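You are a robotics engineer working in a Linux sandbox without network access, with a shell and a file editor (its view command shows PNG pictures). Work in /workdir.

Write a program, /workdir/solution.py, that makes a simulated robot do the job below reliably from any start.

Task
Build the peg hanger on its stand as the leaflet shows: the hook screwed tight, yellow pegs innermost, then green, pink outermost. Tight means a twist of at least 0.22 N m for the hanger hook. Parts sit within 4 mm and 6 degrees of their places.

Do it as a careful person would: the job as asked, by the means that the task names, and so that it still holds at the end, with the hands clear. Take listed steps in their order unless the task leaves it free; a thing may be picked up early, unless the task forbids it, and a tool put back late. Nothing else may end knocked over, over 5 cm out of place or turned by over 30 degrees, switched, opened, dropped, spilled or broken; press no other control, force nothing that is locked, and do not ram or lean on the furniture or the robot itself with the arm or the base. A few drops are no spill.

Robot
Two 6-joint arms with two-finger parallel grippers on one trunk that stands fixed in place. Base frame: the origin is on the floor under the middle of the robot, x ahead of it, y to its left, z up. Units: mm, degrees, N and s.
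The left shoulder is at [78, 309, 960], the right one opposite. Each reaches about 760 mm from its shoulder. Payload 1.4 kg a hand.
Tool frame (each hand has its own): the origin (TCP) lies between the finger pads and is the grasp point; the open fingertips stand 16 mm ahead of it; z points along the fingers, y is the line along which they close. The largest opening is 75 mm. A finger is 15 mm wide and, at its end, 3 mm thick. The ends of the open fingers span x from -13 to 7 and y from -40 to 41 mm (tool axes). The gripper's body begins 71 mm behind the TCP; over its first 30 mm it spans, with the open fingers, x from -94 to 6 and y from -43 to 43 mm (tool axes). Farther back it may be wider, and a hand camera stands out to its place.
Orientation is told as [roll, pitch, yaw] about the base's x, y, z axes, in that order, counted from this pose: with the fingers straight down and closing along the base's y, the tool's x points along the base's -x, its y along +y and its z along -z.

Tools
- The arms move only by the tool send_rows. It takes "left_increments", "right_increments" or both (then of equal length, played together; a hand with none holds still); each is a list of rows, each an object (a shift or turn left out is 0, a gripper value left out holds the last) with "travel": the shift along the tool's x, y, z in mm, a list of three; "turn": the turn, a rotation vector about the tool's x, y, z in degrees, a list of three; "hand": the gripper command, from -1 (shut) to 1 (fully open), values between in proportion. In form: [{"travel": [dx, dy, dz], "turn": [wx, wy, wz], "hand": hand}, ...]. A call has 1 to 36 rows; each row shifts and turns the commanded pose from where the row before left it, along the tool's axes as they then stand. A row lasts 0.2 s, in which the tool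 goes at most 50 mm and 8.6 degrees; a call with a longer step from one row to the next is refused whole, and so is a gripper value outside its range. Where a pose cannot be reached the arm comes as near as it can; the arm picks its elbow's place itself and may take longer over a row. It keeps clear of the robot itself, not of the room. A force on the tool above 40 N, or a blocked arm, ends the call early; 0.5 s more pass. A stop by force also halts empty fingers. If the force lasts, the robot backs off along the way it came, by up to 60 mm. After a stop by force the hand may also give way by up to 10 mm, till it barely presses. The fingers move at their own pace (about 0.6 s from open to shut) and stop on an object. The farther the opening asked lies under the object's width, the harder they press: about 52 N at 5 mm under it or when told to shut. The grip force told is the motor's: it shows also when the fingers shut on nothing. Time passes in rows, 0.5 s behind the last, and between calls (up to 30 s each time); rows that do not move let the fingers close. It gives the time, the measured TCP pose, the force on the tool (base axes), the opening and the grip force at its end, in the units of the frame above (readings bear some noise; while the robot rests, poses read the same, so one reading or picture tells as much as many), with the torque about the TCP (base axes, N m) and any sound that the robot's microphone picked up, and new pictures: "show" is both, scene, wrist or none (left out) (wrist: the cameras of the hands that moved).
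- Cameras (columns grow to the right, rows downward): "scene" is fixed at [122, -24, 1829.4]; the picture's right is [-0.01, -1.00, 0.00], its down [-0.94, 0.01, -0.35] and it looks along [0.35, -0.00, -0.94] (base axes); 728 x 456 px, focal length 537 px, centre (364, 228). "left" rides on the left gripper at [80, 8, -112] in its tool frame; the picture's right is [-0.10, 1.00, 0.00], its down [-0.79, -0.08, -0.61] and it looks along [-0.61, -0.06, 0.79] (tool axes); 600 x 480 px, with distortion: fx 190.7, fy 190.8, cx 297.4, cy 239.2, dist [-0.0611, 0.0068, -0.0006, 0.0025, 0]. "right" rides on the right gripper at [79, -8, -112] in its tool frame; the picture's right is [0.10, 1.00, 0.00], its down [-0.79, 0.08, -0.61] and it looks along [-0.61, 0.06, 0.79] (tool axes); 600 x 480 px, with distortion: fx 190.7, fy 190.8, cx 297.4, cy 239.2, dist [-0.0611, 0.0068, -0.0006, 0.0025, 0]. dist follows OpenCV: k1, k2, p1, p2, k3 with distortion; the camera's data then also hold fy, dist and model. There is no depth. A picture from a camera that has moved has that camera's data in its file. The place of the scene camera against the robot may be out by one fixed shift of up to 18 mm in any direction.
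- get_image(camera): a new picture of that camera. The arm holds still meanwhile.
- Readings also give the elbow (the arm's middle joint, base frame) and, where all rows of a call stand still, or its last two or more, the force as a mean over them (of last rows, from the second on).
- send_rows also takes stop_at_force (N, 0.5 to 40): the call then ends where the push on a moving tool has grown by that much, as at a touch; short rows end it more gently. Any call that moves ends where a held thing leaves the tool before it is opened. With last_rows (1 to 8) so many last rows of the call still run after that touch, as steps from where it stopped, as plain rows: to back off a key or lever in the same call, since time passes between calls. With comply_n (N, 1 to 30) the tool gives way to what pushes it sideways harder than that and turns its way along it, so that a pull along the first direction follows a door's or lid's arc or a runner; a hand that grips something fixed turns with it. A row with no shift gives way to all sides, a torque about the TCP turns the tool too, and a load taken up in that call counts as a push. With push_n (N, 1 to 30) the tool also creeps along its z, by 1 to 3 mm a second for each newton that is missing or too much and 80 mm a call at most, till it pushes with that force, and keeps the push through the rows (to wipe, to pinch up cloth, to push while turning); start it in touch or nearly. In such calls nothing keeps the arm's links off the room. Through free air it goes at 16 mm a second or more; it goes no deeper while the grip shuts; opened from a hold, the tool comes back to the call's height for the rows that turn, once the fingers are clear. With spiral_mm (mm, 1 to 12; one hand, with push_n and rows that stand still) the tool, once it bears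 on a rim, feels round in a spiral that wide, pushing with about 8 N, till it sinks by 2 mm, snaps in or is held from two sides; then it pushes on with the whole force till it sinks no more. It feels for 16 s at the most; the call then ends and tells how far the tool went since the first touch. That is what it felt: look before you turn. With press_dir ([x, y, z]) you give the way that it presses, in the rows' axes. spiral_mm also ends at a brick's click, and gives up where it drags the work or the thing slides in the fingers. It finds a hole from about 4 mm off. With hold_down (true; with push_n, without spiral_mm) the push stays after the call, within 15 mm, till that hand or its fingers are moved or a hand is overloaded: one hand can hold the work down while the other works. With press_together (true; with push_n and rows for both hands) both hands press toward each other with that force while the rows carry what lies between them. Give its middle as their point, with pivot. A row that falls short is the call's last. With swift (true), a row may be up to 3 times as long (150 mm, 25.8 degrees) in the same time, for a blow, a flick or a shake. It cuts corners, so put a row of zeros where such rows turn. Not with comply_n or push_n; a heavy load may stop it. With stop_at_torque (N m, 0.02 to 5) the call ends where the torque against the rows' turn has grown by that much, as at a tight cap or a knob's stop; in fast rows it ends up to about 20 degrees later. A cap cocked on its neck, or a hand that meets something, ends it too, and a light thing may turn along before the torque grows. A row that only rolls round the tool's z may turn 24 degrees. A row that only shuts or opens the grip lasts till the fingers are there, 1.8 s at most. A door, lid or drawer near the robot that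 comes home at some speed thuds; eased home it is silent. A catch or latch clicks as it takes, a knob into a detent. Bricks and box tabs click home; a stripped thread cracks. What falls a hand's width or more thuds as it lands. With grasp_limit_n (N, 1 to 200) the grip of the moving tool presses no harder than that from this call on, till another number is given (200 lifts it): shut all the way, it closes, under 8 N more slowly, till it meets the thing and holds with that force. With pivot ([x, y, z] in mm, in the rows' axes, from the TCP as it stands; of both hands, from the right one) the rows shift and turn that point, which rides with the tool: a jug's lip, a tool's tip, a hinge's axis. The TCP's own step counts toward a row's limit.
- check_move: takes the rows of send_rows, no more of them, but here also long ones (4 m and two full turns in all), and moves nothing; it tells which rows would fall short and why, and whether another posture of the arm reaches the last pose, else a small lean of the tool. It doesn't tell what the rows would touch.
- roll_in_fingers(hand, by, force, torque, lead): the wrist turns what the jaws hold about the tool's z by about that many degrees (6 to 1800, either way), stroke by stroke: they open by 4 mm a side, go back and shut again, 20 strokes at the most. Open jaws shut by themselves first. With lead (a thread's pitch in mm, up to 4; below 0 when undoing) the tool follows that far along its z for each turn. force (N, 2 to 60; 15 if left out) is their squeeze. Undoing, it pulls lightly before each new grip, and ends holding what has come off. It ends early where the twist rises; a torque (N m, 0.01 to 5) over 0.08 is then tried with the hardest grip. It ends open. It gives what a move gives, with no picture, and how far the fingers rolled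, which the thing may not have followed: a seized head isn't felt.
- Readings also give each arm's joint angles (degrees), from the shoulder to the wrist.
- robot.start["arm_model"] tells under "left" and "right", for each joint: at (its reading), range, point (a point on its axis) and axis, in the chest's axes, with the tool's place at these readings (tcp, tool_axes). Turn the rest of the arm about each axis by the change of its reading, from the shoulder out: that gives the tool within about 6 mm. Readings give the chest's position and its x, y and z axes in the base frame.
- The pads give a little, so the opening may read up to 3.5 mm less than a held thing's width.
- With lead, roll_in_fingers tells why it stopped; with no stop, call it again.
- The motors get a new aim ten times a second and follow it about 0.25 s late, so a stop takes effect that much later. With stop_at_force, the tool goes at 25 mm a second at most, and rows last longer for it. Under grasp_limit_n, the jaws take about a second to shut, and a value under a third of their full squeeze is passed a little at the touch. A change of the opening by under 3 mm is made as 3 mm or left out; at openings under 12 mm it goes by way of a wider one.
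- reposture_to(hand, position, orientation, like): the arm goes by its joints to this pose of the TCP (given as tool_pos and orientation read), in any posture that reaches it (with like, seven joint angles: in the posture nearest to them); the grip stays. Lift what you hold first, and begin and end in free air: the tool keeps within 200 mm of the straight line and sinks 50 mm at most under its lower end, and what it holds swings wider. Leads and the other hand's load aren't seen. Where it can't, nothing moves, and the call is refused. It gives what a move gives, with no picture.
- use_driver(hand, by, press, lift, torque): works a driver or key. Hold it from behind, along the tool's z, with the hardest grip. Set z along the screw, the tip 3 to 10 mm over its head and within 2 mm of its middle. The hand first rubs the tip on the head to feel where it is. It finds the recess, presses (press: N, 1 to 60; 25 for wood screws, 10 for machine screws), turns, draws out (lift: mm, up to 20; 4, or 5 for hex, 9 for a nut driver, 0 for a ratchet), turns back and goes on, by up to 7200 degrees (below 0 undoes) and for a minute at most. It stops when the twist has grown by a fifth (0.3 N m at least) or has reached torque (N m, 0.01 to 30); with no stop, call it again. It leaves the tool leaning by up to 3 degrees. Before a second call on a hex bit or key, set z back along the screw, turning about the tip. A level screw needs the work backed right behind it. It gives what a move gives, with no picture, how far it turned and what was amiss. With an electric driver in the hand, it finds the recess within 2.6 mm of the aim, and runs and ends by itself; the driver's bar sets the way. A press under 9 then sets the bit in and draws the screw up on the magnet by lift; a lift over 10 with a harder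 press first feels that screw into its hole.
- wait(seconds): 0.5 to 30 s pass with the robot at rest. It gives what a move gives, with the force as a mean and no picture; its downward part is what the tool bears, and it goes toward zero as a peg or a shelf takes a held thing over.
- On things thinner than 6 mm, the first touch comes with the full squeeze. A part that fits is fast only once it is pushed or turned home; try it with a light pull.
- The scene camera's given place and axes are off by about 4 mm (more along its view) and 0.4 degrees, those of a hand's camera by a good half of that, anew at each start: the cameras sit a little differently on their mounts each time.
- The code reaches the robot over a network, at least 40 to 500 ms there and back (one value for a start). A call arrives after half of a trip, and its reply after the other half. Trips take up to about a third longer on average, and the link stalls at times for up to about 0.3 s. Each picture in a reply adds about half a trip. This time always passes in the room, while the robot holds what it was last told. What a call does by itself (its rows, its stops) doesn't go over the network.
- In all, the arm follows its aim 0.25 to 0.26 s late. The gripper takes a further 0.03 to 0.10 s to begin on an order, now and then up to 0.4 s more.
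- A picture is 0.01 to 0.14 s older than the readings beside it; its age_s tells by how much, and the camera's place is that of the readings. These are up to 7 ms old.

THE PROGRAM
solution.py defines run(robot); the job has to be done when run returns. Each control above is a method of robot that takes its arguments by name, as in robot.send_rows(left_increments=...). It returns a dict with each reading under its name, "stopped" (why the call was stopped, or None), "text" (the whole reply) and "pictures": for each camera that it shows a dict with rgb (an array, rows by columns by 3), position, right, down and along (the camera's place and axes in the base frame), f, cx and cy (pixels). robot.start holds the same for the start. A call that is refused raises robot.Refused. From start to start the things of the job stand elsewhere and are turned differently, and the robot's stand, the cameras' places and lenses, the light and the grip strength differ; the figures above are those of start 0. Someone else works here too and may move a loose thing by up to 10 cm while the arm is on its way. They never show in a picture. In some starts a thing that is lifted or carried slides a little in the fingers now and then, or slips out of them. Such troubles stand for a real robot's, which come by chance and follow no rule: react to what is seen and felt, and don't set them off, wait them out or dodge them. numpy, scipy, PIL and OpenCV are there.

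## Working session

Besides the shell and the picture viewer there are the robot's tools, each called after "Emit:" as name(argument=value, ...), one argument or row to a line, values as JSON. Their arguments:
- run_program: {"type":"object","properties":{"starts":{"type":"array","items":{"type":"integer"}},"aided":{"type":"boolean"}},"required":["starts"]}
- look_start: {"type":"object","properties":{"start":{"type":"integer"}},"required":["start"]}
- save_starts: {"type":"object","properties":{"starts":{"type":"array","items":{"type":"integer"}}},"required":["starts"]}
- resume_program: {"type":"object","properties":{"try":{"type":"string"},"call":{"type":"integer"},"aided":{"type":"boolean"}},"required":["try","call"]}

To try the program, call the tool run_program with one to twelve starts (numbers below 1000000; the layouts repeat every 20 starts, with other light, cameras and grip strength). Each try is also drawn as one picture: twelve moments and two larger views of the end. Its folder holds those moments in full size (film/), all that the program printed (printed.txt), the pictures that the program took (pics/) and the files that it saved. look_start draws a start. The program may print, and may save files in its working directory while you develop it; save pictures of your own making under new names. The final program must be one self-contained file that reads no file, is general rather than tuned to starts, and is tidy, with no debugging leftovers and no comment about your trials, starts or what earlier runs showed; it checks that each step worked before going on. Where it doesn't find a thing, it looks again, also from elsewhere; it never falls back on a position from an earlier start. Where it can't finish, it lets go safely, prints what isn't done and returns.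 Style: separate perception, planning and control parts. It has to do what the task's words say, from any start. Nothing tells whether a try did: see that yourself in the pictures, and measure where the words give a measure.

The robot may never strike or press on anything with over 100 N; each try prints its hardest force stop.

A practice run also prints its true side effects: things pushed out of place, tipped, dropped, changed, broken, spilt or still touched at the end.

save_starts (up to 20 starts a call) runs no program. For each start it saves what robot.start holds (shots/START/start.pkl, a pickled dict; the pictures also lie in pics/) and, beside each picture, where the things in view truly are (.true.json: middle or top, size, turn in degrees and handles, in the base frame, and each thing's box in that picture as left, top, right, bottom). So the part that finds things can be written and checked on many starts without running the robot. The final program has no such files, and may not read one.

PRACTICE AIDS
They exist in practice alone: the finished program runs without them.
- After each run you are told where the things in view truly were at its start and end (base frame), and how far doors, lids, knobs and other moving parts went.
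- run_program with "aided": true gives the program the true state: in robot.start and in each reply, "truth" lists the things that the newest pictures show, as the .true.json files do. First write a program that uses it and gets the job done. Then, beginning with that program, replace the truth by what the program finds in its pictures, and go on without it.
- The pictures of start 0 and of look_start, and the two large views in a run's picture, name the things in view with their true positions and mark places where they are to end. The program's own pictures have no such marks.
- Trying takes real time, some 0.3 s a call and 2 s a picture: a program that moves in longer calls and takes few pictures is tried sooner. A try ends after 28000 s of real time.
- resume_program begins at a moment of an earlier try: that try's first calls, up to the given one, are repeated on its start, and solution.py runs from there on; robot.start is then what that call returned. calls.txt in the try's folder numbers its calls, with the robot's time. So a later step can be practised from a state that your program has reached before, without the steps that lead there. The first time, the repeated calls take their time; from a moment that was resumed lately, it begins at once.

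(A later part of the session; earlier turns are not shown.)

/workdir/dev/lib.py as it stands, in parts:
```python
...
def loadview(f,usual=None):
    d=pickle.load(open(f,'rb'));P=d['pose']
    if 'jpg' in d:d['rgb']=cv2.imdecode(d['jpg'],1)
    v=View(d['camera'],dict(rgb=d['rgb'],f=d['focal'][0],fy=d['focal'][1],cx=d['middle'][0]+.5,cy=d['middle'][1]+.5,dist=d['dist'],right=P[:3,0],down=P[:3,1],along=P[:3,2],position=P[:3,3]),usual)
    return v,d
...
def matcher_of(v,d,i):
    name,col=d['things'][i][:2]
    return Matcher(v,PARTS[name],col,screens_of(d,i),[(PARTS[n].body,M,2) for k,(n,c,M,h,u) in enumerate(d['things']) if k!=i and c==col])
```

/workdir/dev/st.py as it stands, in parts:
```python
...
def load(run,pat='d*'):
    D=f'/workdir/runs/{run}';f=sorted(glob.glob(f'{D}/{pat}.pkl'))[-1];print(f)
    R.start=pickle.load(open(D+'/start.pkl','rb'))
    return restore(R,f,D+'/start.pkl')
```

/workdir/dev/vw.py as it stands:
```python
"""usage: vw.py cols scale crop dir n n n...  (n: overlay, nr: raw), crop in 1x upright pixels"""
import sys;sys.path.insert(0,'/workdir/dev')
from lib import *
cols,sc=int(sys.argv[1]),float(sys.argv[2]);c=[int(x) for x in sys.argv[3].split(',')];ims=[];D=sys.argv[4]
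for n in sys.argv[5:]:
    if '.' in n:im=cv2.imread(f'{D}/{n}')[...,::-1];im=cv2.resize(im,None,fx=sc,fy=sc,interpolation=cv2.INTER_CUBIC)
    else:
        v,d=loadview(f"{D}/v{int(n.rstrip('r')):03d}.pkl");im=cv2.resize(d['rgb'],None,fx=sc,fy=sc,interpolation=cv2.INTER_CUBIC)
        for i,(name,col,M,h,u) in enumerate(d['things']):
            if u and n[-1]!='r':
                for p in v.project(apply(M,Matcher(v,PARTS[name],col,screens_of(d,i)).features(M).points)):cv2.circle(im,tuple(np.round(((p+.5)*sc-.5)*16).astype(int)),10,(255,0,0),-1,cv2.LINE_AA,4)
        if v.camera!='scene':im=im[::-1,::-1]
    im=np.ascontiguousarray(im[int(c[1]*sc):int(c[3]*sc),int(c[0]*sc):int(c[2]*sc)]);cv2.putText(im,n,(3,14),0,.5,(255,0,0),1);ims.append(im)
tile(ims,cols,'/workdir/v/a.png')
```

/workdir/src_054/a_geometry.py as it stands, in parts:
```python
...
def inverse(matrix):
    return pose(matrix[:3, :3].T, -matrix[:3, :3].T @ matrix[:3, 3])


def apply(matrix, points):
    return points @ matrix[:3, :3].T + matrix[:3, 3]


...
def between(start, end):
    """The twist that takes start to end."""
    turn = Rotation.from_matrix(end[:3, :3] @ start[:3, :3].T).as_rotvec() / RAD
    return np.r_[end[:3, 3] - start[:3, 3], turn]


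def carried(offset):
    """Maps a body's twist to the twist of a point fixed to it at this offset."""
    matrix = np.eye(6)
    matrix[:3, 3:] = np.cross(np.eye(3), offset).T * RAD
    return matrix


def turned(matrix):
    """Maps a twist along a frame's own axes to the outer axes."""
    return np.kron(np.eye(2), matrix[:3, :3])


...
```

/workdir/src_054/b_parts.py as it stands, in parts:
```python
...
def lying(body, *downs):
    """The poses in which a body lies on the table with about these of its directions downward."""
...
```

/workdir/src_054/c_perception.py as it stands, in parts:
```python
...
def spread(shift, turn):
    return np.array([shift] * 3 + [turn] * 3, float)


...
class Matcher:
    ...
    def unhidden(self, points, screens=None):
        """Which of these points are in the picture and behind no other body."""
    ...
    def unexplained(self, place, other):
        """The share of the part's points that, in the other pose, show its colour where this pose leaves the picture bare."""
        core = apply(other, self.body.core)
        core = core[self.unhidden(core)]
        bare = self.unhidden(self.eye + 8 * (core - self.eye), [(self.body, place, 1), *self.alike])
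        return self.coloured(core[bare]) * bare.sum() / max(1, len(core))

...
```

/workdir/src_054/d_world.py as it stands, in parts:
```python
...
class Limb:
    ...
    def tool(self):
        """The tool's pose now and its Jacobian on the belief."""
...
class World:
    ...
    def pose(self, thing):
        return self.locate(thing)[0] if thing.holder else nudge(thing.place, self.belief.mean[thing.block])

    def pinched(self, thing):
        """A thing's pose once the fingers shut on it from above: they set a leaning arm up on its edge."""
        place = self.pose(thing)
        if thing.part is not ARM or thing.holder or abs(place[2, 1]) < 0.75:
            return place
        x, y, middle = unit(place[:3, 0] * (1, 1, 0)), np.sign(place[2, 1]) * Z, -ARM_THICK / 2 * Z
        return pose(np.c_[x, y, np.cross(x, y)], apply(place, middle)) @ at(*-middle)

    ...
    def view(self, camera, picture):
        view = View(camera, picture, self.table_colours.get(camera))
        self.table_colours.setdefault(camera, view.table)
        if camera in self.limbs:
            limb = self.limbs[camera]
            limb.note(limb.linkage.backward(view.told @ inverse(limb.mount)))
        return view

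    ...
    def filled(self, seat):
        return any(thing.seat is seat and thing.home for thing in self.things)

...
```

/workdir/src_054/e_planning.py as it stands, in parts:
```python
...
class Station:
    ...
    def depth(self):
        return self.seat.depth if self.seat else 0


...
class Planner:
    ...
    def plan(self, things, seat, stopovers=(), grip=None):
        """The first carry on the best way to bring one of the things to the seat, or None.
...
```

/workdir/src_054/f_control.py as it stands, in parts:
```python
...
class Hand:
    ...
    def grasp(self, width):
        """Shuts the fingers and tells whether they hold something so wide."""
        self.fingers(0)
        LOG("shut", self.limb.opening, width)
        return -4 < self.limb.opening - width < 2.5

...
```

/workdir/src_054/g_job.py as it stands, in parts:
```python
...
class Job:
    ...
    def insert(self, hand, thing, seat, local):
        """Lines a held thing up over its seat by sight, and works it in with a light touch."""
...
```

```bash
cd /workdir && ls runs/055_start188/pics; python3 - <<'E'
import sys;sys.path.insert(0,'/workdir/dev')
from lib import *
import glob
fs=sorted(glob.glob('runs/055_start188/pics/*.png'))
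ims=[cv2.imread(f)[...,::-1] for f in fs]
print(fs)
E
python3 dev/vw.py 3 1.6 130,100,470,400 runs/054_start188 54 55 56r 57 58r 71
```

```text
226_scene.json
226_scene.png
227_left.json
227_left.png
['runs/055_start188/pics/226_scene.png', 'runs/055_start188/pics/227_left.png']
```

View /workdir/v/a.png

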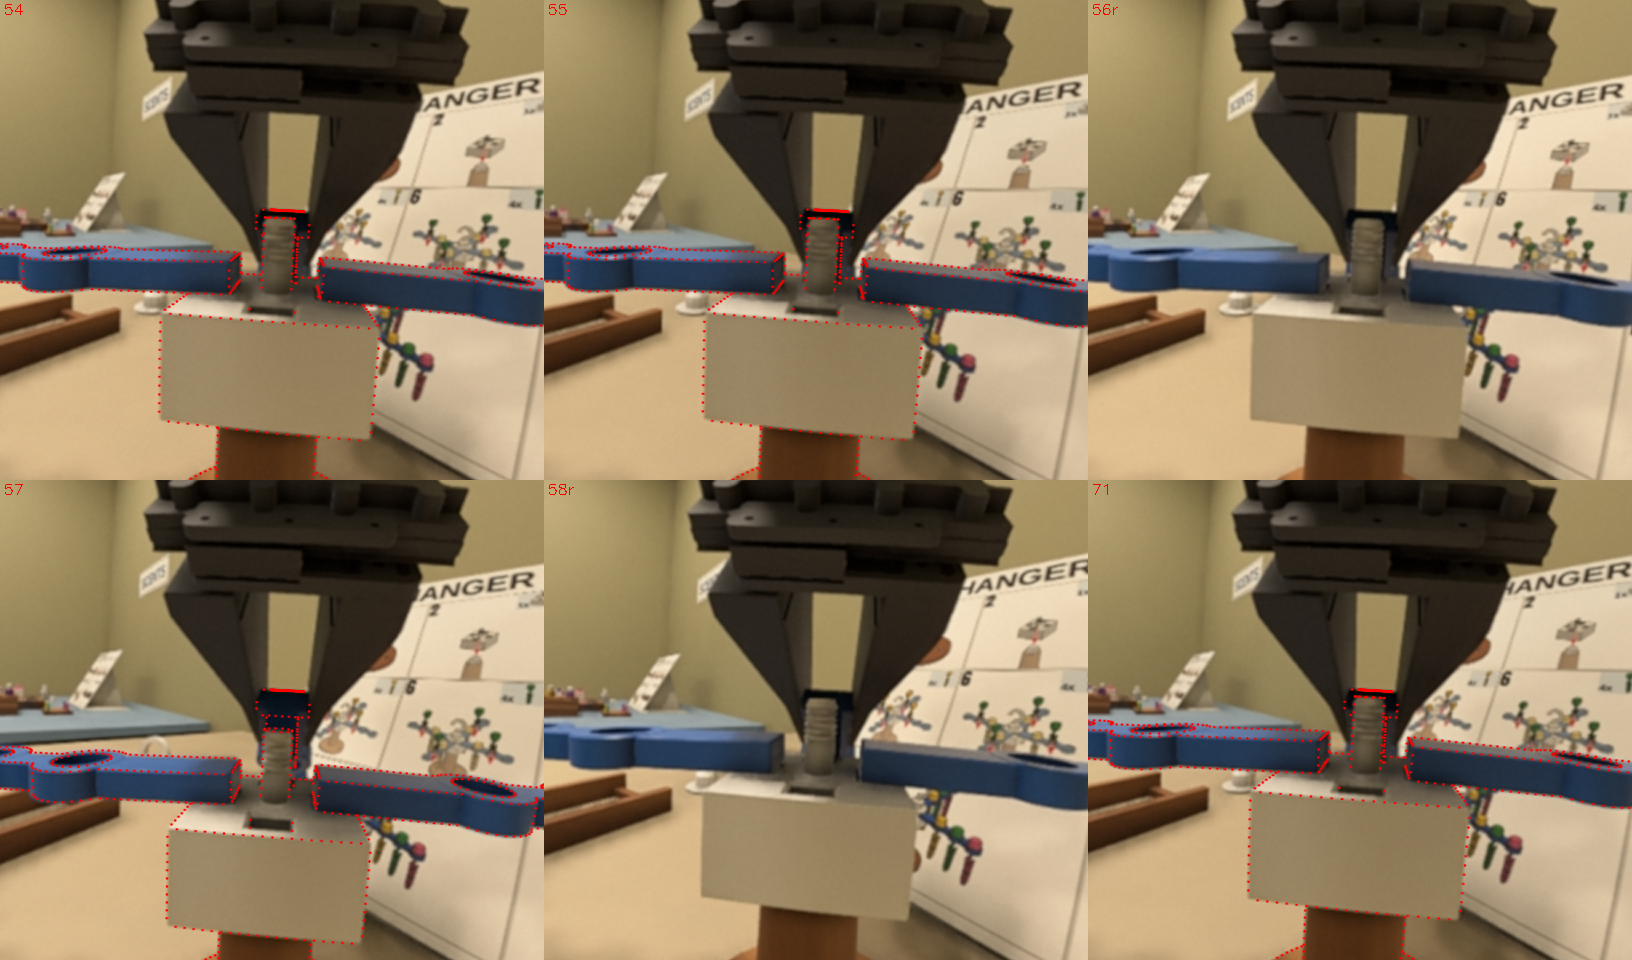

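View /workdir/runs/055_start188/film.png

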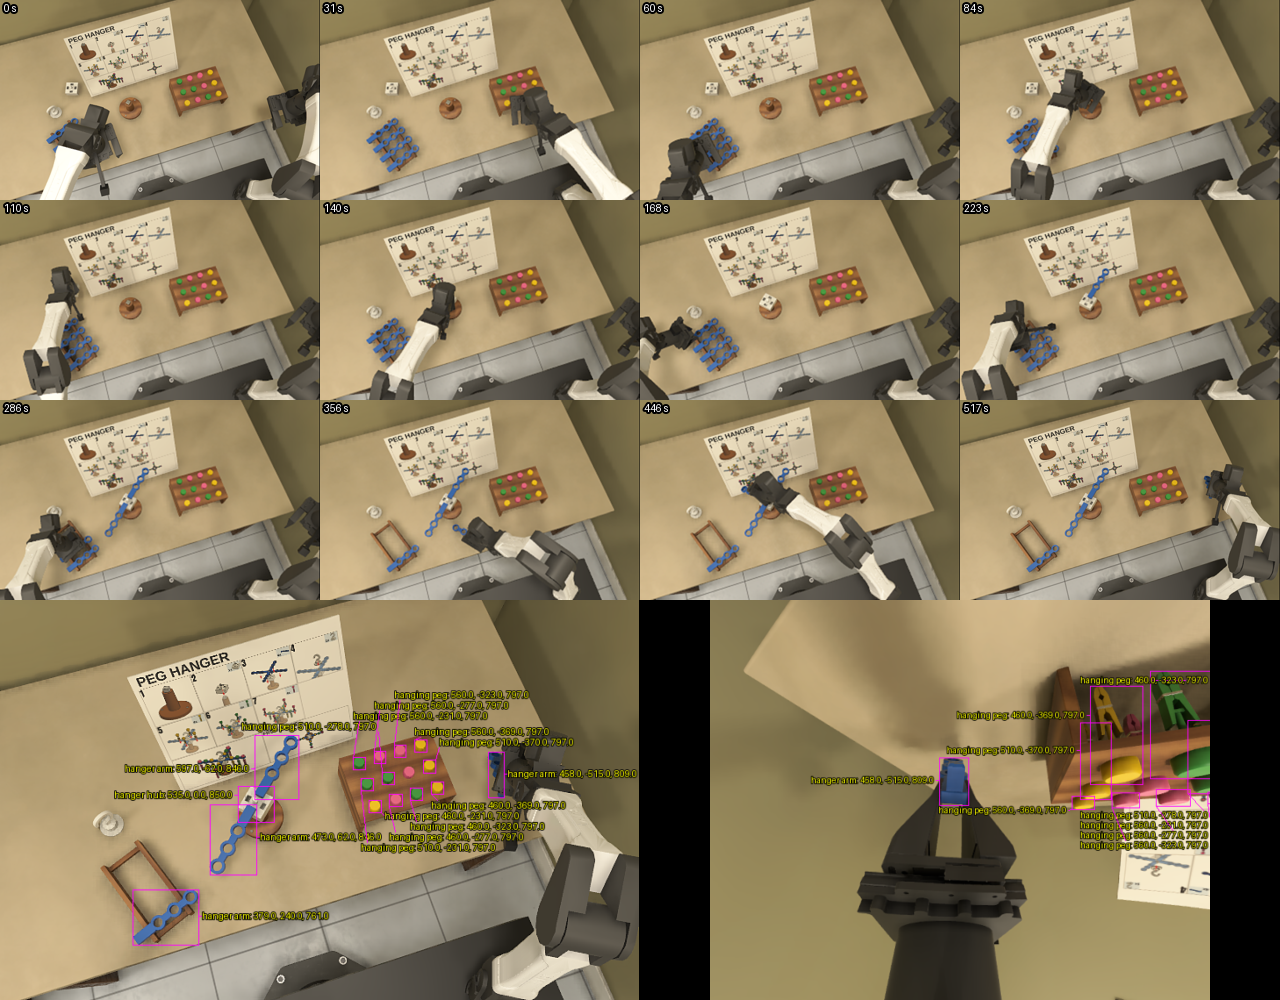

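```bash
cd /workdir && sed -n 170,196p runs/054_start188/log.txt | cut -c1-220; python3 dev/vw.py 3 3.2 215,170,385,320 runs/054_start188 50 51 52 50r 51r 52r
```

```text
   see #48 | stand 0.88/0.4/42 2.3 X1 | arm 0.80/1.0/156 1.0 X2 | hub 0.82/0.3/14 1.1 X2
[347] pick [  5.76   8.97 -37.61   0.29   0.15   0.03] [-0.36  0.47 -0.03  0.28  0.01 -0.12]
[352]   miss right [ 1.39  1.    1.2   0.19 -0.25 -0.03] [-0.41  0.02 -0.02] [ 35.36  26.27 130.09  -8.01  85.18 -14.84]
   see #49 | stand 0.93/0.3/27 1.2 X1 | arm 0.79/1.0/158 0.4 X1 | hub -
[352] pick [ 0.63  1.85 -3.57  0.18 -0.32  0.07] [-0.42  0.53  0.04  0.31 -0.06 -0.14]
[356]   miss right [-0.37  0.96 -0.17  0.15  0.04  0.12] [0.17 0.4  0.44] [ 35.43  27.21 130.32  -9.28  85.24 -14.79]
   see #50 | stand 0.94/0.3/26 1.0 X0 | arm 0.76/1.0/155 0.3 X0 | hub -
[356] pick [-0.78  0.64  0.24  0.08  0.05  0.03] [-0.46  0.47  0.12  0.36 -0.06 -0.14]
[359] shut 19.20 19.70
   see #51 | stand 0.89/0.4/47 0.8 X3 | arm 0.81/0.6/119 1.4 X1
[363] grip [ 0.31  0.32 -0.8   0.64 -0.43 -0.39]
[372]   miss right [ 0.12  1.6   2.71  0.2  -0.34  0.17] [-0.    0.01  0.  ] [ 31.47  52.18  54.12  34.07  81.1  -16.93]
   see #52 | stand 0.86/0.2/75 1.6 X1 | hub 0.86/0.7/171 1.0 X4 | arm 0.82/0.9/422 2.3 X6 | arm 0.78/0.9/357 1.8 X7 | arm 0.74/0.6/67 1.3 X358
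[377]   miss right [ 2.44  0.96  5.2   0.32 -0.8   0.1 ] [0.06 0.83 1.39] [ 30.36  46.36  74.06  10.98  78.28 -14.56]
[380]   miss right [ 0.54  1.46  1.7   0.48 -0.59  0.1 ] [0.99 1.13 3.25] [ 30.36  46.36  74.06  10.98  78.28 -14.56]
   see #53 | stand 0.88/0.3/119 1.5 X14 | hub 0.83/0.8/191 0.7 X4 | arm 0.84/0.8/389 1.2 X11 | arm 0.83/0.9/377 0.2 X9 | arm 0.79/0.6/60 3.0 X4
[380] hover [-0.17 -0.61 25.87] [ 0.58  0.53 -0.77]
   see #54 | stand 0.85/0.3/131 1.1 X11 | hub 0.85/0.8/192 0.8 X4 | arm 0.89/0.8/370 0.8 X5 | arm 0.87/0.9/380 0.2 X3 | arm 0.57/0.6/52 2.8 X4
[385] sink 0 [ 4.41  0.18 16.71] [ 0.58 -0.02  0.41] [ 0.86 -0.53  0.01 -0.27 -0.1  -0.63]
   see #55 | stand 0.84/0.3/134 1.3 X13 | hub 0.89/0.8/189 0.6 X2 | arm 0.90/0.8/369 0.7 X3 | arm 0.78/0.9/382 1.0 X2 | arm 0.64/0.4/45 0.6 X0
[388] sink 0 [ 4.22 -0.06 17.04] [ 0.63 -0.32  0.49] [ 1.3  -0.92  0.02 -0.38 -0.12 -0.97]
   see #56 | stand 0.88/0.3/131 1.6 X11 | hub 0.91/0.8/192 0.5 X1 | arm 0.88/0.8/371 0.7 X1 | arm 0.87/0.9/380 0.4 X2 | arm 0.48/0.3/39 1.0 X1
[392] sink 1 [ 4.17  0.1  17.28] [ 0.63 -0.42 -0.11] [ 1.07 -0.62  0.04 -0.41 -0.09 -0.7 ]
[397]   miss right [-0.96  1.36 -0.39  0.18 -0.28  0.15] [1.08 1.51 3.55] [ 30.56  46.07  74.2   11.77  78.97 -15.21]
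[400]   miss right [-0.16 -0.04  0.01  0.3  -0.29  0.12] [0.75 1.79 3.23] [ 30.56  46.07  74.2   11.77  78.97 -15.21]
   see #57 | stand 0.83/0.3/118 1.0 X9 | hub 0.84/0.8/190 0.7 X1 | arm 0.81/0.9/392 0.6 X1 | arm 0.83/0.9/379 0.2 X4 | arm 0.80/0.6/61 0.2 X0
[400] hover [ 0.09 -0.52 27.23] [-0.08  0.31 -0.27]
```

View /workdir/v/a.png

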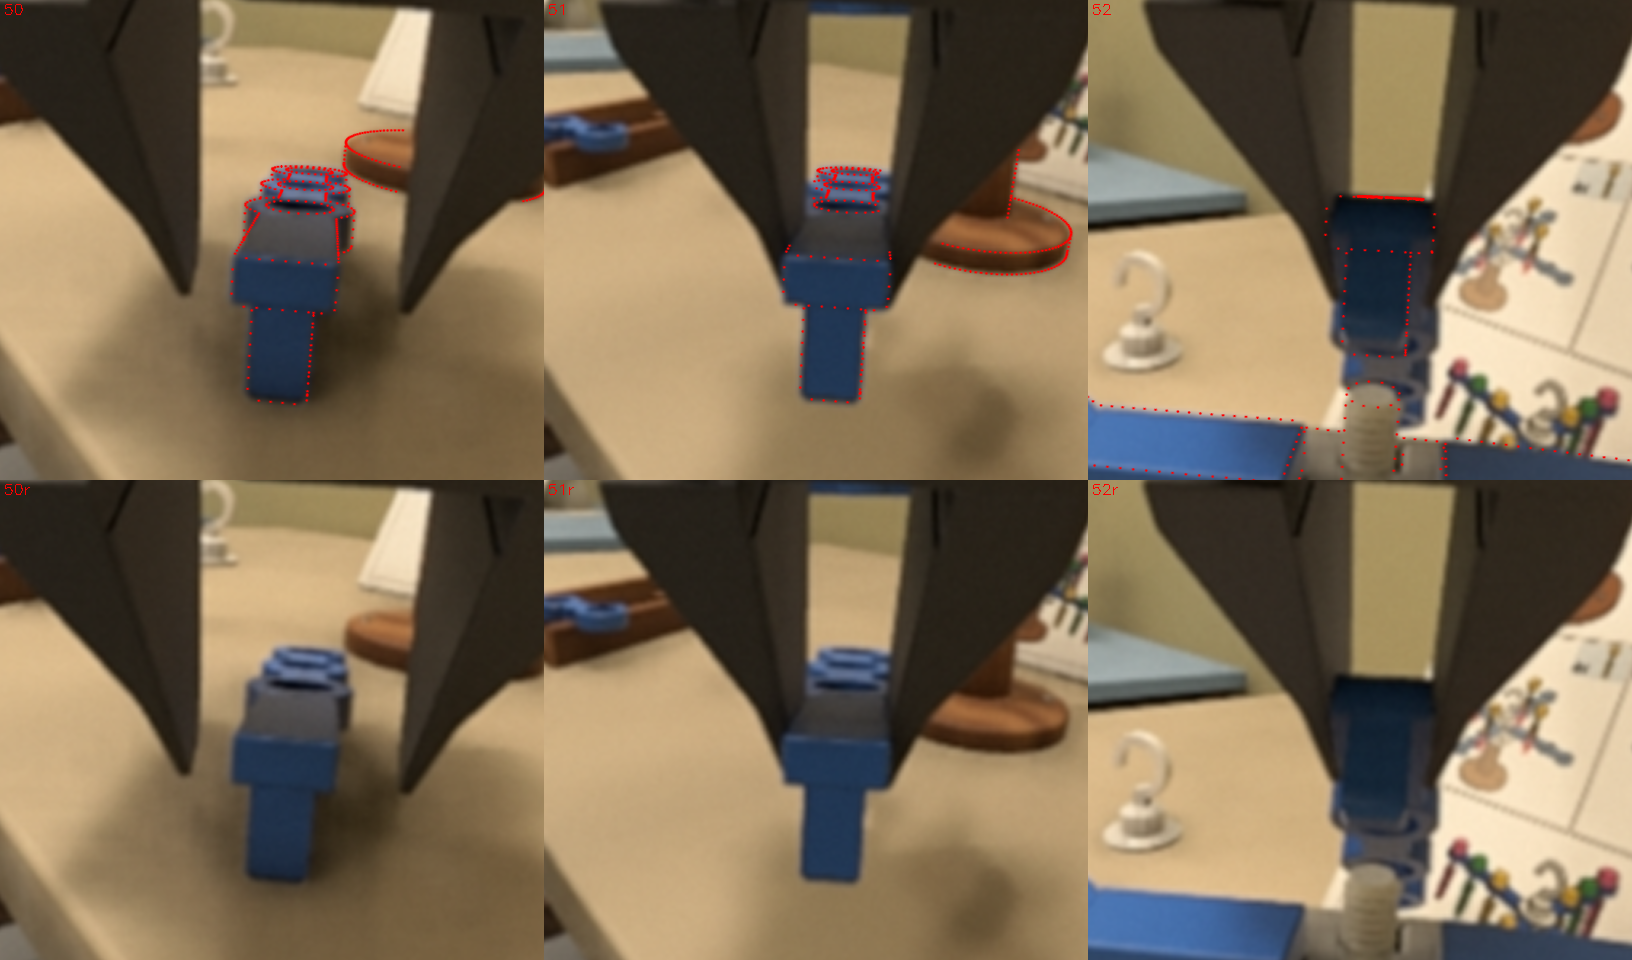

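```bash
cd /workdir && cat dev/lib.py dev/st.py dev/ed.py; grep -n "class Body" -A62 src/a_geometry.py; sed -n 1,20p src/c_perception.py
```

```text
"""loads the source pieces into one namespace"""
import glob,sys,pickle,time
for _f in sorted(glob.glob('/workdir/src/[a-z]_*.py')):
    exec(compile(open(_f).read(),_f,'exec'),globals())
np.set_printoptions(suppress=True,linewidth=200,precision=2)
def overlay(view,items,sc=2,crop=None,screens=()):
    im=cv2.resize(view.image.astype(np.uint8),None,fx=sc,fy=sc,interpolation=cv2.INTER_CUBIC)
    for it in items:
        part,M=it[:2];col=it[2] if len(it)>2 else (255,0,0)
        pts=Matcher(view,part,'blue',[s for s in screens if not(s[0] is part.body and np.allclose(s[1],M,atol=12))]).features(M).points
        for p in view.project(apply(M,pts)):cv2.circle(im,tuple(np.round(((p+.5)*sc-.5)*16).astype(int)),11,col,-1,cv2.LINE_AA,4)
    if view.camera!='scene':im=im[::-1,::-1]
    if crop:im=im[crop[1]*sc:crop[3]*sc,crop[0]*sc:crop[2]*sc]
    return np.ascontiguousarray(im)
def tile(ims,cols,out):
    from PIL import Image
    h=max(i.shape[0] for i in ims);w=max(i.shape[1] for i in ims);W=np.zeros((h*((len(ims)+cols-1)//cols),w*cols,3),np.uint8)
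    for i,m in enumerate(ims):W[i//cols*h:i//cols*h+m.shape[0],i%cols*w:i%cols*w+m.shape[1]]=m
    Image.fromarray(W).save(out)
def yawof(M):return np.degrees(np.arctan2(M[1,0],M[0,0]))
PARTS={p.name:p for p in(STAND,HUB,ARM,HOOK,PEG,RACK,RAILS,LEAFLET)}
def loadview(f,usual=None):
    d=pickle.load(open(f,'rb'));P=d['pose']
    if 'jpg' in d:d['rgb']=cv2.imdecode(d['jpg'],1)
    v=View(d['camera'],dict(rgb=d['rgb'],f=d['focal'][0],fy=d['focal'][1],cx=d['middle'][0]+.5,cy=d['middle'][1]+.5,dist=d['dist'],right=P[:3,0],down=P[:3,1],along=P[:3,2],position=P[:3,3]),usual)
    return v,d
def screens_of(d,skip):
    s=[(PARTS[n].body,M,-.15) for i,(n,c,M,h,u) in enumerate(d['things']) if i!=skip]
    for k,(t,o) in d['tools'].items():s+=[(b,m,1.5 if k==d['camera'] else 6) for b,m in hand_at(t,o)[:3 if k==d['camera'] else 4]]
    return s
def matcher_of(v,d,i):
    name,col=d['things'][i][:2]
    return Matcher(v,PARTS[name],col,screens_of(d,i),[(PARTS[n].body,M,2) for k,(n,c,M,h,u) in enumerate(d['things']) if k!=i and c==col])
"""usage: st.py run [dump glob]  -> J restored"""
import sys,os,glob;sys.path.insert(0,'/workdir/dev')
os.chdir('/tmp')
import hooks
from hooks import *
class R:
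    Refused=Exception
def load(run,pat='d*'):
    D=f'/workdir/runs/{run}';f=sorted(glob.glob(f'{D}/{pat}.pkl'))[-1];print(f)
    R.start=pickle.load(open(D+'/start.pkl','rb'))
    return restore(R,f,D+'/start.pkl')
def sub(f,a,b):
    f='/workdir/src/'+[x for x in __import__('os').listdir('/workdir/src') if x.startswith(f)][0]
    s=open(f).read();assert s.count(a)==1,(f,a,s.count(a));open(f,'w').write(s.replace(a,b))
def between_(f,a,b,new):
    f='/workdir/src/'+[x for x in __import__('os').listdir('/workdir/src') if x.startswith(f)][0]
    s=open(f).read();assert s.count(a)==1,(f,a,s.count(a));i=s.index(a);j=s.index(b,i+1) if b else len(s);open(f,'w').write(s[:i]+new+s[j:])
206:class Body:
207-    """A union of solids, with its edges and clouds of points on and within it."""
208-
209-    def __init__(self, solids, step=2.5):
210-        self.solids, self.step = solids, step
211-        self.corners = np.vstack([solid.corners for solid in solids])
212-        self.centre = (self.corners.min(0) + self.corners.max(0)) / 2
213-        self.radius = norm(self.corners - self.centre).max()
214-
215-    def distance(self, points):
216-        """Roughly how far each point lies outside; holes count as filled."""
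217-        return np.min([solid.distance(points) for solid in self.solids], axis=0)
218-
219-    def depth(self, points):
220-        return np.max([np.min([-solid.distance(points)] + [hole.distance(points) for hole in solid.holes], axis=0)
221-                       for solid in self.solids], axis=0)
222-
223-    def hides(self, eye, points, grow):
224-        return np.any([solid.hides(eye, points - eye, grow) for solid in self.solids], axis=0)
225-
226-    def sample(self):
227-        """Keeps those creases of the solids that are still creases of their union."""
228-        lines = [line for solid in self.solids for piece in (solid, *solid.holes) for line in piece.creases(self.step)]
229-        points, tangents = map(np.vstack, zip(*lines))
230-        u = unit(np.cross(tangents, (0.31, 0.53, 0.79)))
231-        angles = np.arange(24) * np.pi / 12
232-        filled = np.mean([self.depth(points + 0.3 * (np.cos(a) * u + np.sin(a) * np.cross(tangents, u))) > 0
233-                          for a in angles], axis=0)
234-        sharp = np.abs(np.abs(filled - 0.5) - 0.28) < 0.2
235-        self.edge_points, self.edge_tangents = points[sharp], tangents[sharp]
236-        grid = []
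237-        for solid in self.solids:
238-            axes = [np.linspace(low + 0.01, high - 0.01, int((high - low) / (2 * self.step)) + 3)
239-                    for low, high in zip(solid.corners.min(0), solid.corners.max(0))]
240-            grid.append(np.stack(np.meshgrid(*axes), -1).reshape(-1, 3))
241-        grid = np.vstack(grid)
242-        depth = self.depth(grid)
243-        self.cloud = np.vstack([self.edge_points, grid[(depth > 0) & (depth < 1.5 * self.step)]])
244-        self.core = np.random.default_rng(0).permutation(grid[depth > 0.8])[:60]
245-        return self
246-
247-    def outline(self, eye):
248-        lines = [line for solid in self.solids for line in solid.flanks(eye, self.step)]
249-        return map(np.vstack, zip((self.edge_points, self.edge_tangents), *lines))
250-
251-
252-class Linkage:
253-    """Kinematics of one arm: a swivel, three parallel hinges and a two-axis wrist."""
254-    JOINTS = [0, 1, 3, 4, 5, 6]
255-    SQUARE = np.array([0.0, 0, 90, 0, 90, 0])
256-    STRAIGHT_ELBOW = 28.0
257-
258-    def __init__(self, model, chest):
259-        self.limits = np.array(model["range"], float)[self.JOINTS]
260-        self.limits[2, 0] = self.STRAIGHT_ELBOW
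261-        self.zero = np.array(model["at"])[self.JOINTS]
262-        self.points = np.array(model["point"])[self.JOINTS] + chest
263-        self.axes = unit(np.array(model["axis"])[self.JOINTS])
264-        self.tool = pose(nearest_rotation(np.array(model["tool_axes"]).T), np.array(model["tcp"]) + chest)
265-        tool, self.points, axes = self.chain(self.SQUARE)
266-        self.zero, self.axes, self.tool = self.SQUARE, axes.round(), pose(tool[:3, :3].round(), tool[:3, 3])
267-        self.points[:, 1] = self.tool[1, 3] = self.points[:, 1].mean()
268-        self.points[4, 2] = self.points[5, 2] = self.points[3, 2]


# ======================================================================================
# Perception
# ======================================================================================

RANDOM = np.random.default_rng(0)
GOOD_FIT = 0.55
# A picture in which the table is darker than this is brightened.
LIT_TABLE = 150.0
# By how many pixels a whole outline may seem too wide or too narrow; it makes the distance of a thin part doubtful.
OUTLINE_DOUBT = 0.25
RESTING = np.array([1, 1, 0, 0, 0, 1.0])
MOUNT_DOUBT = np.array([2.2, 1.4, 2.2, 0.3, 0.3, 0.3])


def spread(shift, turn):
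    return np.array([shift] * 3 + [turn] * 3, float)
```

```bash
cd /workdir && nproc && cat > /tmp/flip.py <<'E'
import sys;sys.path.insert(0,'/workdir/dev')
from lib import *
import glob,multiprocessing as mp
FLIP=pose(rot(180*X),-ARM_THICK*Z)
DENSE=ARM.body.cloud[ARM.body.depth(ARM.body.cloud)>-0.1]
def surplus(m,place,other):
    pts=apply(place,ARM.body.cloud);pts=pts[m.unhidden(pts)]
    out=pts[m.unhidden(m.eye+8*(pts-m.eye),[(m.body,other,1.0),*m.alike])]
    if not len(out):return 0,0
    cells=np.unique(np.c_[m.view.cells(out)],axis=0)
    return len(cells),m.mask[tuple(cells.T)].mean()
def one(f):
    v,d=loadview(f);res=[]
    for i,(n,c,M,h,u) in enumerate(d['things']):
        if n=='arm' and u and not h and M[2,3]<800:
            m=matcher_of(v,d,i)
            cov=np.diag(spread(1.5,1.5)**2)
            up=M if M[2,2]>0 else M@FLIP
            a=m.fit(up,cov);b=m.fit(up@FLIP,cov)
            if a and b and a.seen>.5 and max(a.quality,b.quality)>.55:
                res.append((f[-22:-4],v.camera,round(M[2,3]),a.quality,b.quality,a.evidence,*surplus(m,a.pose,a.pose@FLIP),*surplus(m,a.pose@FLIP,a.pose)))
    return res
if __name__=='__main__':
    fs=sorted(glob.glob(sys.argv[1]))[int(sys.argv[2]):int(sys.argv[3])]
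    with mp.Pool(4) as p:
        for r in p.map(one,fs):
            for x in r:print(*[f'{y:.2f}' if isinstance(y,float) else y for y in x])
E
python3 /tmp/flip.py 'runs/054_start199/v*.pkl' 0 140 | awk '{print}' | cut -c7-100
```

```text
2
tart199/v001 scene 776 0.93 0.90 157.31 8 0.12 13 0.00
tart199/v001 scene 776 0.92 0.90 156.88 10 0.00 11 0.00
tart199/v002 scene 776 0.92 0.90 158.19 9 0.11 13 0.00
tart199/v002 scene 776 0.92 0.90 157.55 11 0.09 11 0.00
tart199/v002 scene 776 0.93 0.90 158.90 6 0.17 9 0.00
tart199/v002 scene 776 0.90 0.85 159.67 5 0.00 8 0.00
tart199/v003 right 776 0.91 0.93 125.78 0 0 0 0
tart199/v003 right 776 0.83 0.83 130.70 0 0 0 0
tart199/v003 right 776 0.87 0.87 125.00 0 0 0 0
tart199/v003 right 777 0.88 0.88 118.69 0 0 0 0
tart199/v005 right 776 0.86 0.74 98.54 0 0 67 0.00
tart199/v005 right 776 0.76 0.67 124.28 0 0 83 0.00
tart199/v005 right 777 0.80 0.69 149.78 2 0.50 91 0.00
tart199/v005 right 777 0.87 0.76 190.44 83 0.36 104 0.00
tart199/v006 left 776 0.63 0.55 148.77 52 0.37 52 0.00
tart199/v006 left 776 0.77 0.72 166.12 49 0.55 45 0.02
tart199/v006 left 777 0.83 0.77 190.89 53 0.62 28 0.00
tart199/v006 left 777 0.84 0.76 220.99 47 0.64 14 0.00
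tart199/v007 left 776 0.80 0.73 173.64 44 0.77 0 0
tart199/v007 left 776 0.80 0.75 168.06 49 0.57 0 0
tart199/v007 left 777 0.76 0.68 172.49 59 0.59 14 0.00
tart199/v007 left 777 0.71 0.63 174.34 63 0.62 31 0.00
tart199/v008 left 776 0.85 0.73 235.25 19 0.42 76 0.00
tart199/v008 left 776 0.92 0.84 279.83 50 0.50 8 0.00
tart199/v008 left 777 0.90 0.81 309.20 15 0.33 20 0.00
tart199/v008 left 777 0.94 0.94 283.65 0 0 0 0
tart199/v021 left 777 0.81 0.58 198.42 117 0.81 33 0.00
tart199/v021 left 777 0.83 0.65 179.74 105 0.90 3 0.00
tart199/v021 left 777 0.76 0.56 181.08 104 0.75 84 0.00
tart199/v022 left 777 0.74 0.47 170.53 123 0.80 56 0.00
tart199/v022 left 777 0.73 0.43 182.68 124 0.79 54 0.00
tart199/v022 left 777 0.77 0.52 167.45 124 0.79 111 0.00
tart199/v023 left 777 0.78 0.43 176.43 128 0.80 59 0.00
tart199/v023 left 777 0.64 0.43 184.88 118 0.86 58 0.00
tart199/v023 left 777 0.78 0.51 162.36 129 0.83 116 0.00
tart199/v030 left 776 0.86 0.82 310.31 2 0.00 80 0.00
tart199/v030 left 777 0.87 0.82 353.99 0 0 83 0.00
tart199/v031 left 776 0.88 0.84 353.60 0 0 64 0.00
tart199/v031 left 777 0.91 0.84 397.09 0 0 98 0.00
tart199/v032 left 776 0.86 0.82 367.42 0 0 86 0.00
tart199/v032 left 777 0.92 0.85 401.12 0 0 90 0.00
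tart199/v033 left 776 0.86 0.80 353.68 0 0 96 0.00
tart199/v033 left 777 0.93 0.87 394.33 0 0 91 0.00
tart199/v041 left 777 0.81 0.72 202.66 82 0.85 0 0
tart199/v041 left 777 0.81 0.63 219.90 86 0.67 79 0.00
tart199/v042 left 777 0.73 0.64 206.04 104 0.80 0 0
tart199/v042 left 777 0.80 0.61 220.06 113 0.71 101 0.00
tart199/v043 left 777 0.75 0.62 209.33 105 0.84 0 0
tart199/v043 left 777 0.82 0.57 220.12 113 0.75 109 0.00
tart199/v045 scene 761 0.88 0.87 145.71 16 0.00 0 0
tart199/v045 scene 777 0.88 0.87 155.12 5 0.00 6 0.00
tart199/v046 right 750 0.69 0.82 161.44 83 0.00 0 0
tart199/v047 left 777 0.76 0.71 219.90 54 0.63 0 0
tart199/v048 left 777 0.81 0.70 245.64 79 0.87 0 0
tart199/v049 left 777 0.79 0.68 230.67 82 0.87 0 0
tart199/v052 left 750 0.85 0.91 264.19 44 0.00 0 0
tart199/v052 left 761 0.79 0.70 216.38 53 0.62 0 0
tart199/v053 right 750 0.77 0.88 265.08 95 0.00 40 0.70
tart199/v053 right 761 0.84 0.68 155.14 94 0.78 0 0
tart199/v054 right 750 0.75 0.89 276.25 103 0.00 59 0.69
tart199/v054 right 761 0.82 0.62 158.88 113 0.87 16 0.00
tart199/v055 right 750 0.70 0.87 272.31 110 0.00 68 0.74
tart199/v055 right 761 0.75 0.48 149.63 115 0.87 28 0.00
tart199/v063 right 750 0.84 0.84 221.08 34 0.00 0 0
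tart199/v064 right 750 0.78 0.84 220.82 50 0.00 0 0
tart199/v065 right 750 0.79 0.87 202.79 48 0.00 0 0
tart199/v068 right 753 0.86 0.87 220.06 23 0.00 0 0
tart199/v069 right 752 0.91 0.92 347.48 0 0 74 0.62
tart199/v070 right 751 0.90 0.91 359.76 0 0 101 0.48
tart199/v071 right 751 0.93 0.92 364.01 0 0 104 0.53
tart199/v072 right 751 0.88 0.89 364.72 0 0 104 0.53
tart199/v082 scene 759 0.94 0.94 142.65 0 0 14 0.43
tart199/v083 right 758 0.78 0.81 351.12 0 0 96 0.70
tart199/v084 right 758 0.77 0.76 364.80 0 0 95 0.45
tart199/v085 right 757 0.74 0.76 359.82 0 0 94 0.45
tart199/v094 scene 744 0.90 0.90 140.95 0 0 16 0.50
tart199/v095 scene 744 0.88 0.90 135.82 0 0 17 0.47
tart199/v096 right 748 0.88 0.89 152.40 0 0 51 0.80
tart199/v097 right 748 0.74 0.74 89.84 0 0 0 0
tart199/v098 right 748 0.86 0.85 196.08 0 0 79 0.77
tart199/v099 left 747 0.80 0.82 162.02 0 0 44 0.45
tart199/v100 left 747 0.58 0.58 67.74 1 0.00 0 0
tart199/v101 left 747 0.76 0.77 157.40 0 0 60 0.48
tart199/v102 scene 759 0.90 0.90 141.93 0 0 15 0.33
tart199/v103 right 757 0.88 0.89 153.57 0 0 47 0.72
tart199/v104 right 757 0.76 0.74 89.75 0 0 0 0
tart199/v105 right 757 0.82 0.80 196.08 0 0 80 0.84
tart199/v106 left 757 0.79 0.79 162.98 0 0 44 0.45
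tart199/v107 left 757 0.62 0.62 66.28 0 0 0 0
tart199/v108 left 757 0.77 0.78 156.82 0 0 63 0.49
tart199/v109 right 757 0.84 0.86 316.06 0 0 90 0.71
tart199/v110 right 757 0.82 0.83 338.39 0 0 93 0.61
tart199/v111 right 757 0.84 0.84 327.89 0 0 89 0.61
tart199/v112 right 757 0.85 0.84 334.83 0 0 90 0.60
tart199/v118 right 746 0.86 0.85 232.06 0 0 49 0.65
tart199/v119 scene 760 0.95 0.95 142.50 0 0 13 0.08
tart199/v120 right 757 0.85 0.86 161.26 0 0 51 0.88
tart199/v121 right 757 0.76 0.76 98.45 1 0.00 1 0.00
tart199/v122 right 757 0.86 0.86 211.83 0 0 82 0.88
tart199/v123 left 757 0.78 0.78 173.84 0 0 46 0.54
tart199/v124 left 757 0.68 0.69 72.05 1 0.00 0 0
tart199/v125 left 757 0.75 0.77 165.30 0 0 50 0.62
tart199/v126 right 757 0.80 0.80 353.80 0 0 97 0.80
tart199/v127 right 757 0.74 0.79 344.75 0 0 82 0.54
tart199/v128 right 757 0.72 0.77 337.78 0 0 80 0.47
tart199/v129 right 757 0.71 0.73 332.95 0 0 78 0.40
```

```bash
cd /workdir && cat > /tmp/pl.py <<'E'
import sys;sys.path.insert(0,'/workdir/dev')
from st import *
import lib
J=load('054_start199','d0166*');W=J.world
FLIP=pose(rot(180*X),-ARM_THICK*Z)
arm=[a for a in J.arms if not a.seat][0]
W.put(arm,W.pose(arm)@FLIP,spread(1,1))
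print(W.pose(arm))
for r in ARM.rests:print(r[2])
ARM.rests+=lying(ARM.body,-X,X)[:1]
print(ARM.rests[-1])
seat=[s for s in J.sockets if not W.filled(s)][0]
_bc=lib.best_chain
for k in range(4):
    t=time.time();c=J.planner.plan([arm],seat);print('t',time.time()-t)
    if c is None:print('none');break
    T0=W.pinched(arm)@c.grasp.tool;T1=c.goal.pose@c.grasp.tool
    print(c.limb.side,c.score,c.grasp.width,'from',T0[:3,3],T0[:3,2],'to',T1[:3,3],T1[:3,2],'goal',c.goal.pose[:3,3],c.goal.pose[2,:3],c.goal.seat is seat,inverse(c.grasp.tool)[:3,3],c.grasp.tool[:3,3])
    if c.goal.seat:break
    W.put(arm,c.goal.pose,spread(1,1))
E
python3 /tmp/pl.py
```

```text
/workdir/runs/054_start199/d0166_put_the_arms_into_the_hub_7.pkl
[[   0.97   -0.24   -0.01  447.29]
 [  -0.24   -0.97    0.   -123.33]
 [  -0.01   -0.     -1.    740.66]
 [   0.      0.      0.      1.  ]]
[-0.14  0.    0.99 19.77]
[-0.  -1.   0.  14.9]
[ 0.   1.   0.  14.9]
[-0.   -0.91  0.42 17.55]
[ 0.    0.91  0.42 17.55]
[-0.  0. -1.  0.]
[[ 0. -0. -1.  0.]
 [ 0.  1. -0.  0.]
 [ 1.  0.  0. 75.]
 [ 0.  0.  0.  1.]]
t 3.8771891593933105
right -14.887941 29.8 from [ 425.16 -117.91  759.44] [ 0.2  -0.05 -0.98] to [ 360.01 -296.98  758.5 ] [-0.   -0.22 -0.98] goal [ 360. -320.  740.] [-0.  0. -1.] False [-18.39  -0.01  23.11] [-23.02  -0.01 -18.5 ]
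t 2.9988622665405273
right -8.80956 29.8 from [ 360.   -382.75  759.96] [ 0.    0.41 -0.91] to [ 360.   -460.04  877.75] [-0.   -0.91 -0.41] goal [ 360. -480.  815.] [1. 0. 0.] False [49.2   0.   43.76] [ 62.75   0.   -19.96]
t 0.21887516975402832
right -3.288197 19.7 from [ 360.   -481.13  768.89] [ 0.    0.5  -0.87] to [505.33 -30.25 863.99] [ 0.61  0.61 -0.51] goal [472.51 -62.65 863.53] [ 0.01 -0.01  1.  ] True [ 24.04  -0.   -39.36] [-46.11  -0.     1.13]
```

```bash
cd /workdir && cat > /tmp/piv.py <<'E'
import sys;sys.path.insert(0,'/workdir/dev')
from lib import *
D='runs/054_start188'
v0,d0=loadview(D+'/v051.pkl');i0=[i for i,t in enumerate(d0['things']) if t[3]][0]
grip=inverse(d0['tools']['right'][0])@d0['things'][i0][2]
def proof(m,place,other):
    pts=apply(place,m.body.cloud);pts=pts[m.unhidden(pts)]
    out=pts[m.unhidden(m.eye+8*(pts-m.eye),[(m.body,other,1.0),*m.alike])]
    cells=np.unique(np.c_[m.view.cells(out)],axis=0)
    return (m.mask[tuple(cells.T)]-.25).sum()
for n in (52,53,57,58):
    v,d=loadview(D+f'/v{n:03d}.pkl');i=[i for i,t in enumerate(d['things']) if t[3]][0]
    m=matcher_of(v,d,i);tool=d['tools']['right'][0];A=d['things'][i][2]
    for ang in range(-75,76,15):
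        P=tool@at(z=10)@pose(rot(ang*Y))@at(z=-10)@grip
        root=carried(P[:3,3]-apply(tool,10*Z))@turned(tool)*np.array(SLIP)
        t=time.time();f=m.fit(P,.5*root@root.T+np.diag(spread(.7,.7)**2));t=time.time()-t
        if f:print(n,ang,f'{f.quality:.2f} {f.seen:.2f} {f.evidence:.0f} t{t:.2f}',between(grip,inverse(tool)@f.pose),f'{proof(m,f.pose,A):.0f} {proof(m,A,f.pose):.0f}', f'{m.unexplained(A,f.pose):.2f} {m.unexplained(f.pose,A):.2f}')
E
python3 /tmp/piv.py
```

```text
52 -75 0.20 0.25 83 t0.07 [ 16.83  -1.8  -63.35   0.15 -89.24   3.34] -17 -2 0.06 0.00
52 -60 0.11 0.23 83 t0.06 [  2.36   2.23 -55.54   0.86 -69.56  -3.33] -47 -2 0.03 0.00
52 -45 0.27 0.41 114 t0.06 [ -6.99  -1.02 -41.96  -0.54 -42.69  -0.22] -59 -2 0.04 0.00
52 -30 0.28 0.56 126 t0.06 [ -1.02  -3.75 -20.35  -2.82 -23.33   3.61] -82 -2 0.09 0.00
52 -15 0.69 0.64 71 t0.06 [-1.8  -0.26  3.06  0.96  9.15  0.24] 0 4 0.00 0.00
52 0 0.65 0.64 66 t0.06 [-1.7  -0.11  2.96  0.67  9.18  0.27] 0 3 0.00 0.00
52 15 0.55 0.44 65 t0.05 [10.5   0.08 10.56  0.25 20.08  0.35] 4 0 0.00 0.00
52 30 0.54 0.81 127 t0.06 [28.13 -1.59 21.63  1.69 36.82  0.75] 21 0 0.02 0.00
52 45 0.73 0.73 147 t0.06 [35.56 -1.08 24.5   1.02 43.47  0.88] 29 -0 0.19 0.00
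52 60 0.72 0.67 133 t0.06 [34.63 -1.01 26.59  1.47 44.12  0.36] 35 -1 0.19 0.00
52 75 0.28 0.47 125 t0.06 [45.17 -0.26 27.87  0.52 59.71  0.62] -12 -2 0.10 0.00
53 -75 0.16 0.21 78 t0.05 [ 11.49  -3.3  -60.58  -1.07 -78.49   4.21] -50 -3 0.00 0.00
53 -60 0.06 0.29 93 t0.05 [  1.01  -1.83 -39.29   0.25 -51.51   2.06] -78 -2 0.00 0.00
53 -45 0.13 0.46 110 t0.06 [-10.41  -1.41 -21.6   -0.61 -33.62   1.69] -116 -3 0.00 0.00
53 -30 0.22 0.43 102 t0.06 [ -1.14   1.16 -27.63  -0.9  -33.23  -2.69] -115 -3 0.02 0.00
53 -15 0.76 0.57 50 t0.06 [-3.36  0.15  5.06  0.64  9.19  0.09] 0 1 0.00 0.00
53 0 0.85 0.58 61 t0.06 [-1.8  -0.3   3.24  0.78  9.18  0.39] 0 0 0.00 0.00
53 15 0.76 0.39 48 t0.04 [-0.44 -0.42  6.12  0.85 11.42  0.46] 0 0 0.00 0.00
53 30 0.73 0.47 40 t0.05 [16.43 -0.66 17.74  0.72 27.29  0.74] 8 0 0.00 0.00
53 45 0.56 0.43 58 t0.05 [21.46  0.05 21.08  0.19 32.19  0.47] 12 0 0.04 0.00
53 60 0.74 0.32 74 t0.05 [34.46 -0.76 26.95  1.2  44.16  0.36] 2 -0 0.14 0.00
53 75 0.72 0.26 63 t0.05 [33.99 -0.82 28.63  0.99 44.83  0.69] 4 -1 0.14 0.00
57 -75 0.18 0.21 76 t0.05 [ 16.42  -4.35 -63.2   -1.07 -80.39   2.52] -53 -0 0.00 0.00
57 -60 0.11 0.20 71 t0.05 [  1.83   1.86 -55.79  -0.47 -62.82  -3.65] -54 -1 0.08 0.00
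57 -45 0.23 0.22 76 t0.06 [ -1.82   1.07 -47.55  -0.33 -54.11  -2.89] -66 -1 0.00 0.00
57 -30 0.16 0.41 107 t0.06 [ -6.3   -3.15 -31.34  -1.32 -37.76   1.59] -90 0 0.00 0.00
57 -15 0.82 0.61 65 t0.05 [-1.02  0.18  2.67  0.66  9.28 -0.21] 0 0 0.00 0.00
57 0 0.84 0.61 57 t0.06 [-0.71  0.14  2.28  0.73  9.29 -0.19] 0 0 0.00 0.00
57 15 0.40 0.50 61 t0.05 [ 9.62 -0.61 12.74 -1.04 20.53  2.23] 2 1 0.00 0.00
57 30 0.55 0.46 74 t0.05 [23.63 -1.47 24.2   1.96 35.26  0.22] 15 0 0.00 0.00
57 45 0.54 0.55 91 t0.06 [23.66 -2.15 23.82  0.29 35.02  3.03] 17 0 0.07 0.00
57 60 0.50 0.25 70 t0.05 [37.26 -0.65 29.51  0.89 54.6   0.48] -5 -1 0.08 0.00
57 75 0.52 0.26 70 t0.05 [37.3  -0.66 30.12  0.84 55.02  0.56] -7 -1 0.08 0.00
58 -75 0.03 0.17 61 t0.05 [  4.98  -2.74 -56.84  -0.64 -72.59   3.8 ] -58 -2 0.00 0.00
58 -60 0.03 0.18 61 t0.05 [  2.03  -2.78 -55.14  -0.06 -68.11   3.47] -60 -2 0.00 0.00
58 -45 0.08 0.36 82 t0.05 [ -1.56  -2.69 -31.14  -1.5  -40.27   1.07] -90 -2 0.00 0.00
58 -30 0.11 0.51 91 t0.06 [ -2.34   1.97 -17.42  -1.35 -20.49  -2.34] -115 -1 0.00 0.00
58 -15 0.65 0.44 45 t0.06 [-3.55 -0.26  5.74  0.33  9.34  0.49] 0 0 0.00 0.00
58 0 0.77 0.54 46 t0.06 [-0.87 -0.58  2.58  0.7   9.3   0.61] 0 0 0.00 0.00
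58 15 0.66 0.34 34 t0.04 [ 8.82 -0.5  13.84  0.21 20.62  0.85] -0 0 0.00 0.00
58 30 0.55 0.29 31 t0.04 [16.37 -0.5  17.79  0.42 27.18  0.76] -6 0 0.00 0.00
58 45 0.29 0.15 43 t0.04 [30.14  1.08 25.73 -0.73 47.39 -3.65] -21 -2 0.00 0.00
58 60 0.29 0.14 46 t0.04 [37.74  0.67 26.93 -0.68 53.39 -3.2 ] -20 -2 0.06 0.00
58 75 0.24 0.16 52 t0.04 [40.34 -1.19 28.15  3.3  52.87  0.49] -14 -2 0.00 0.00
```

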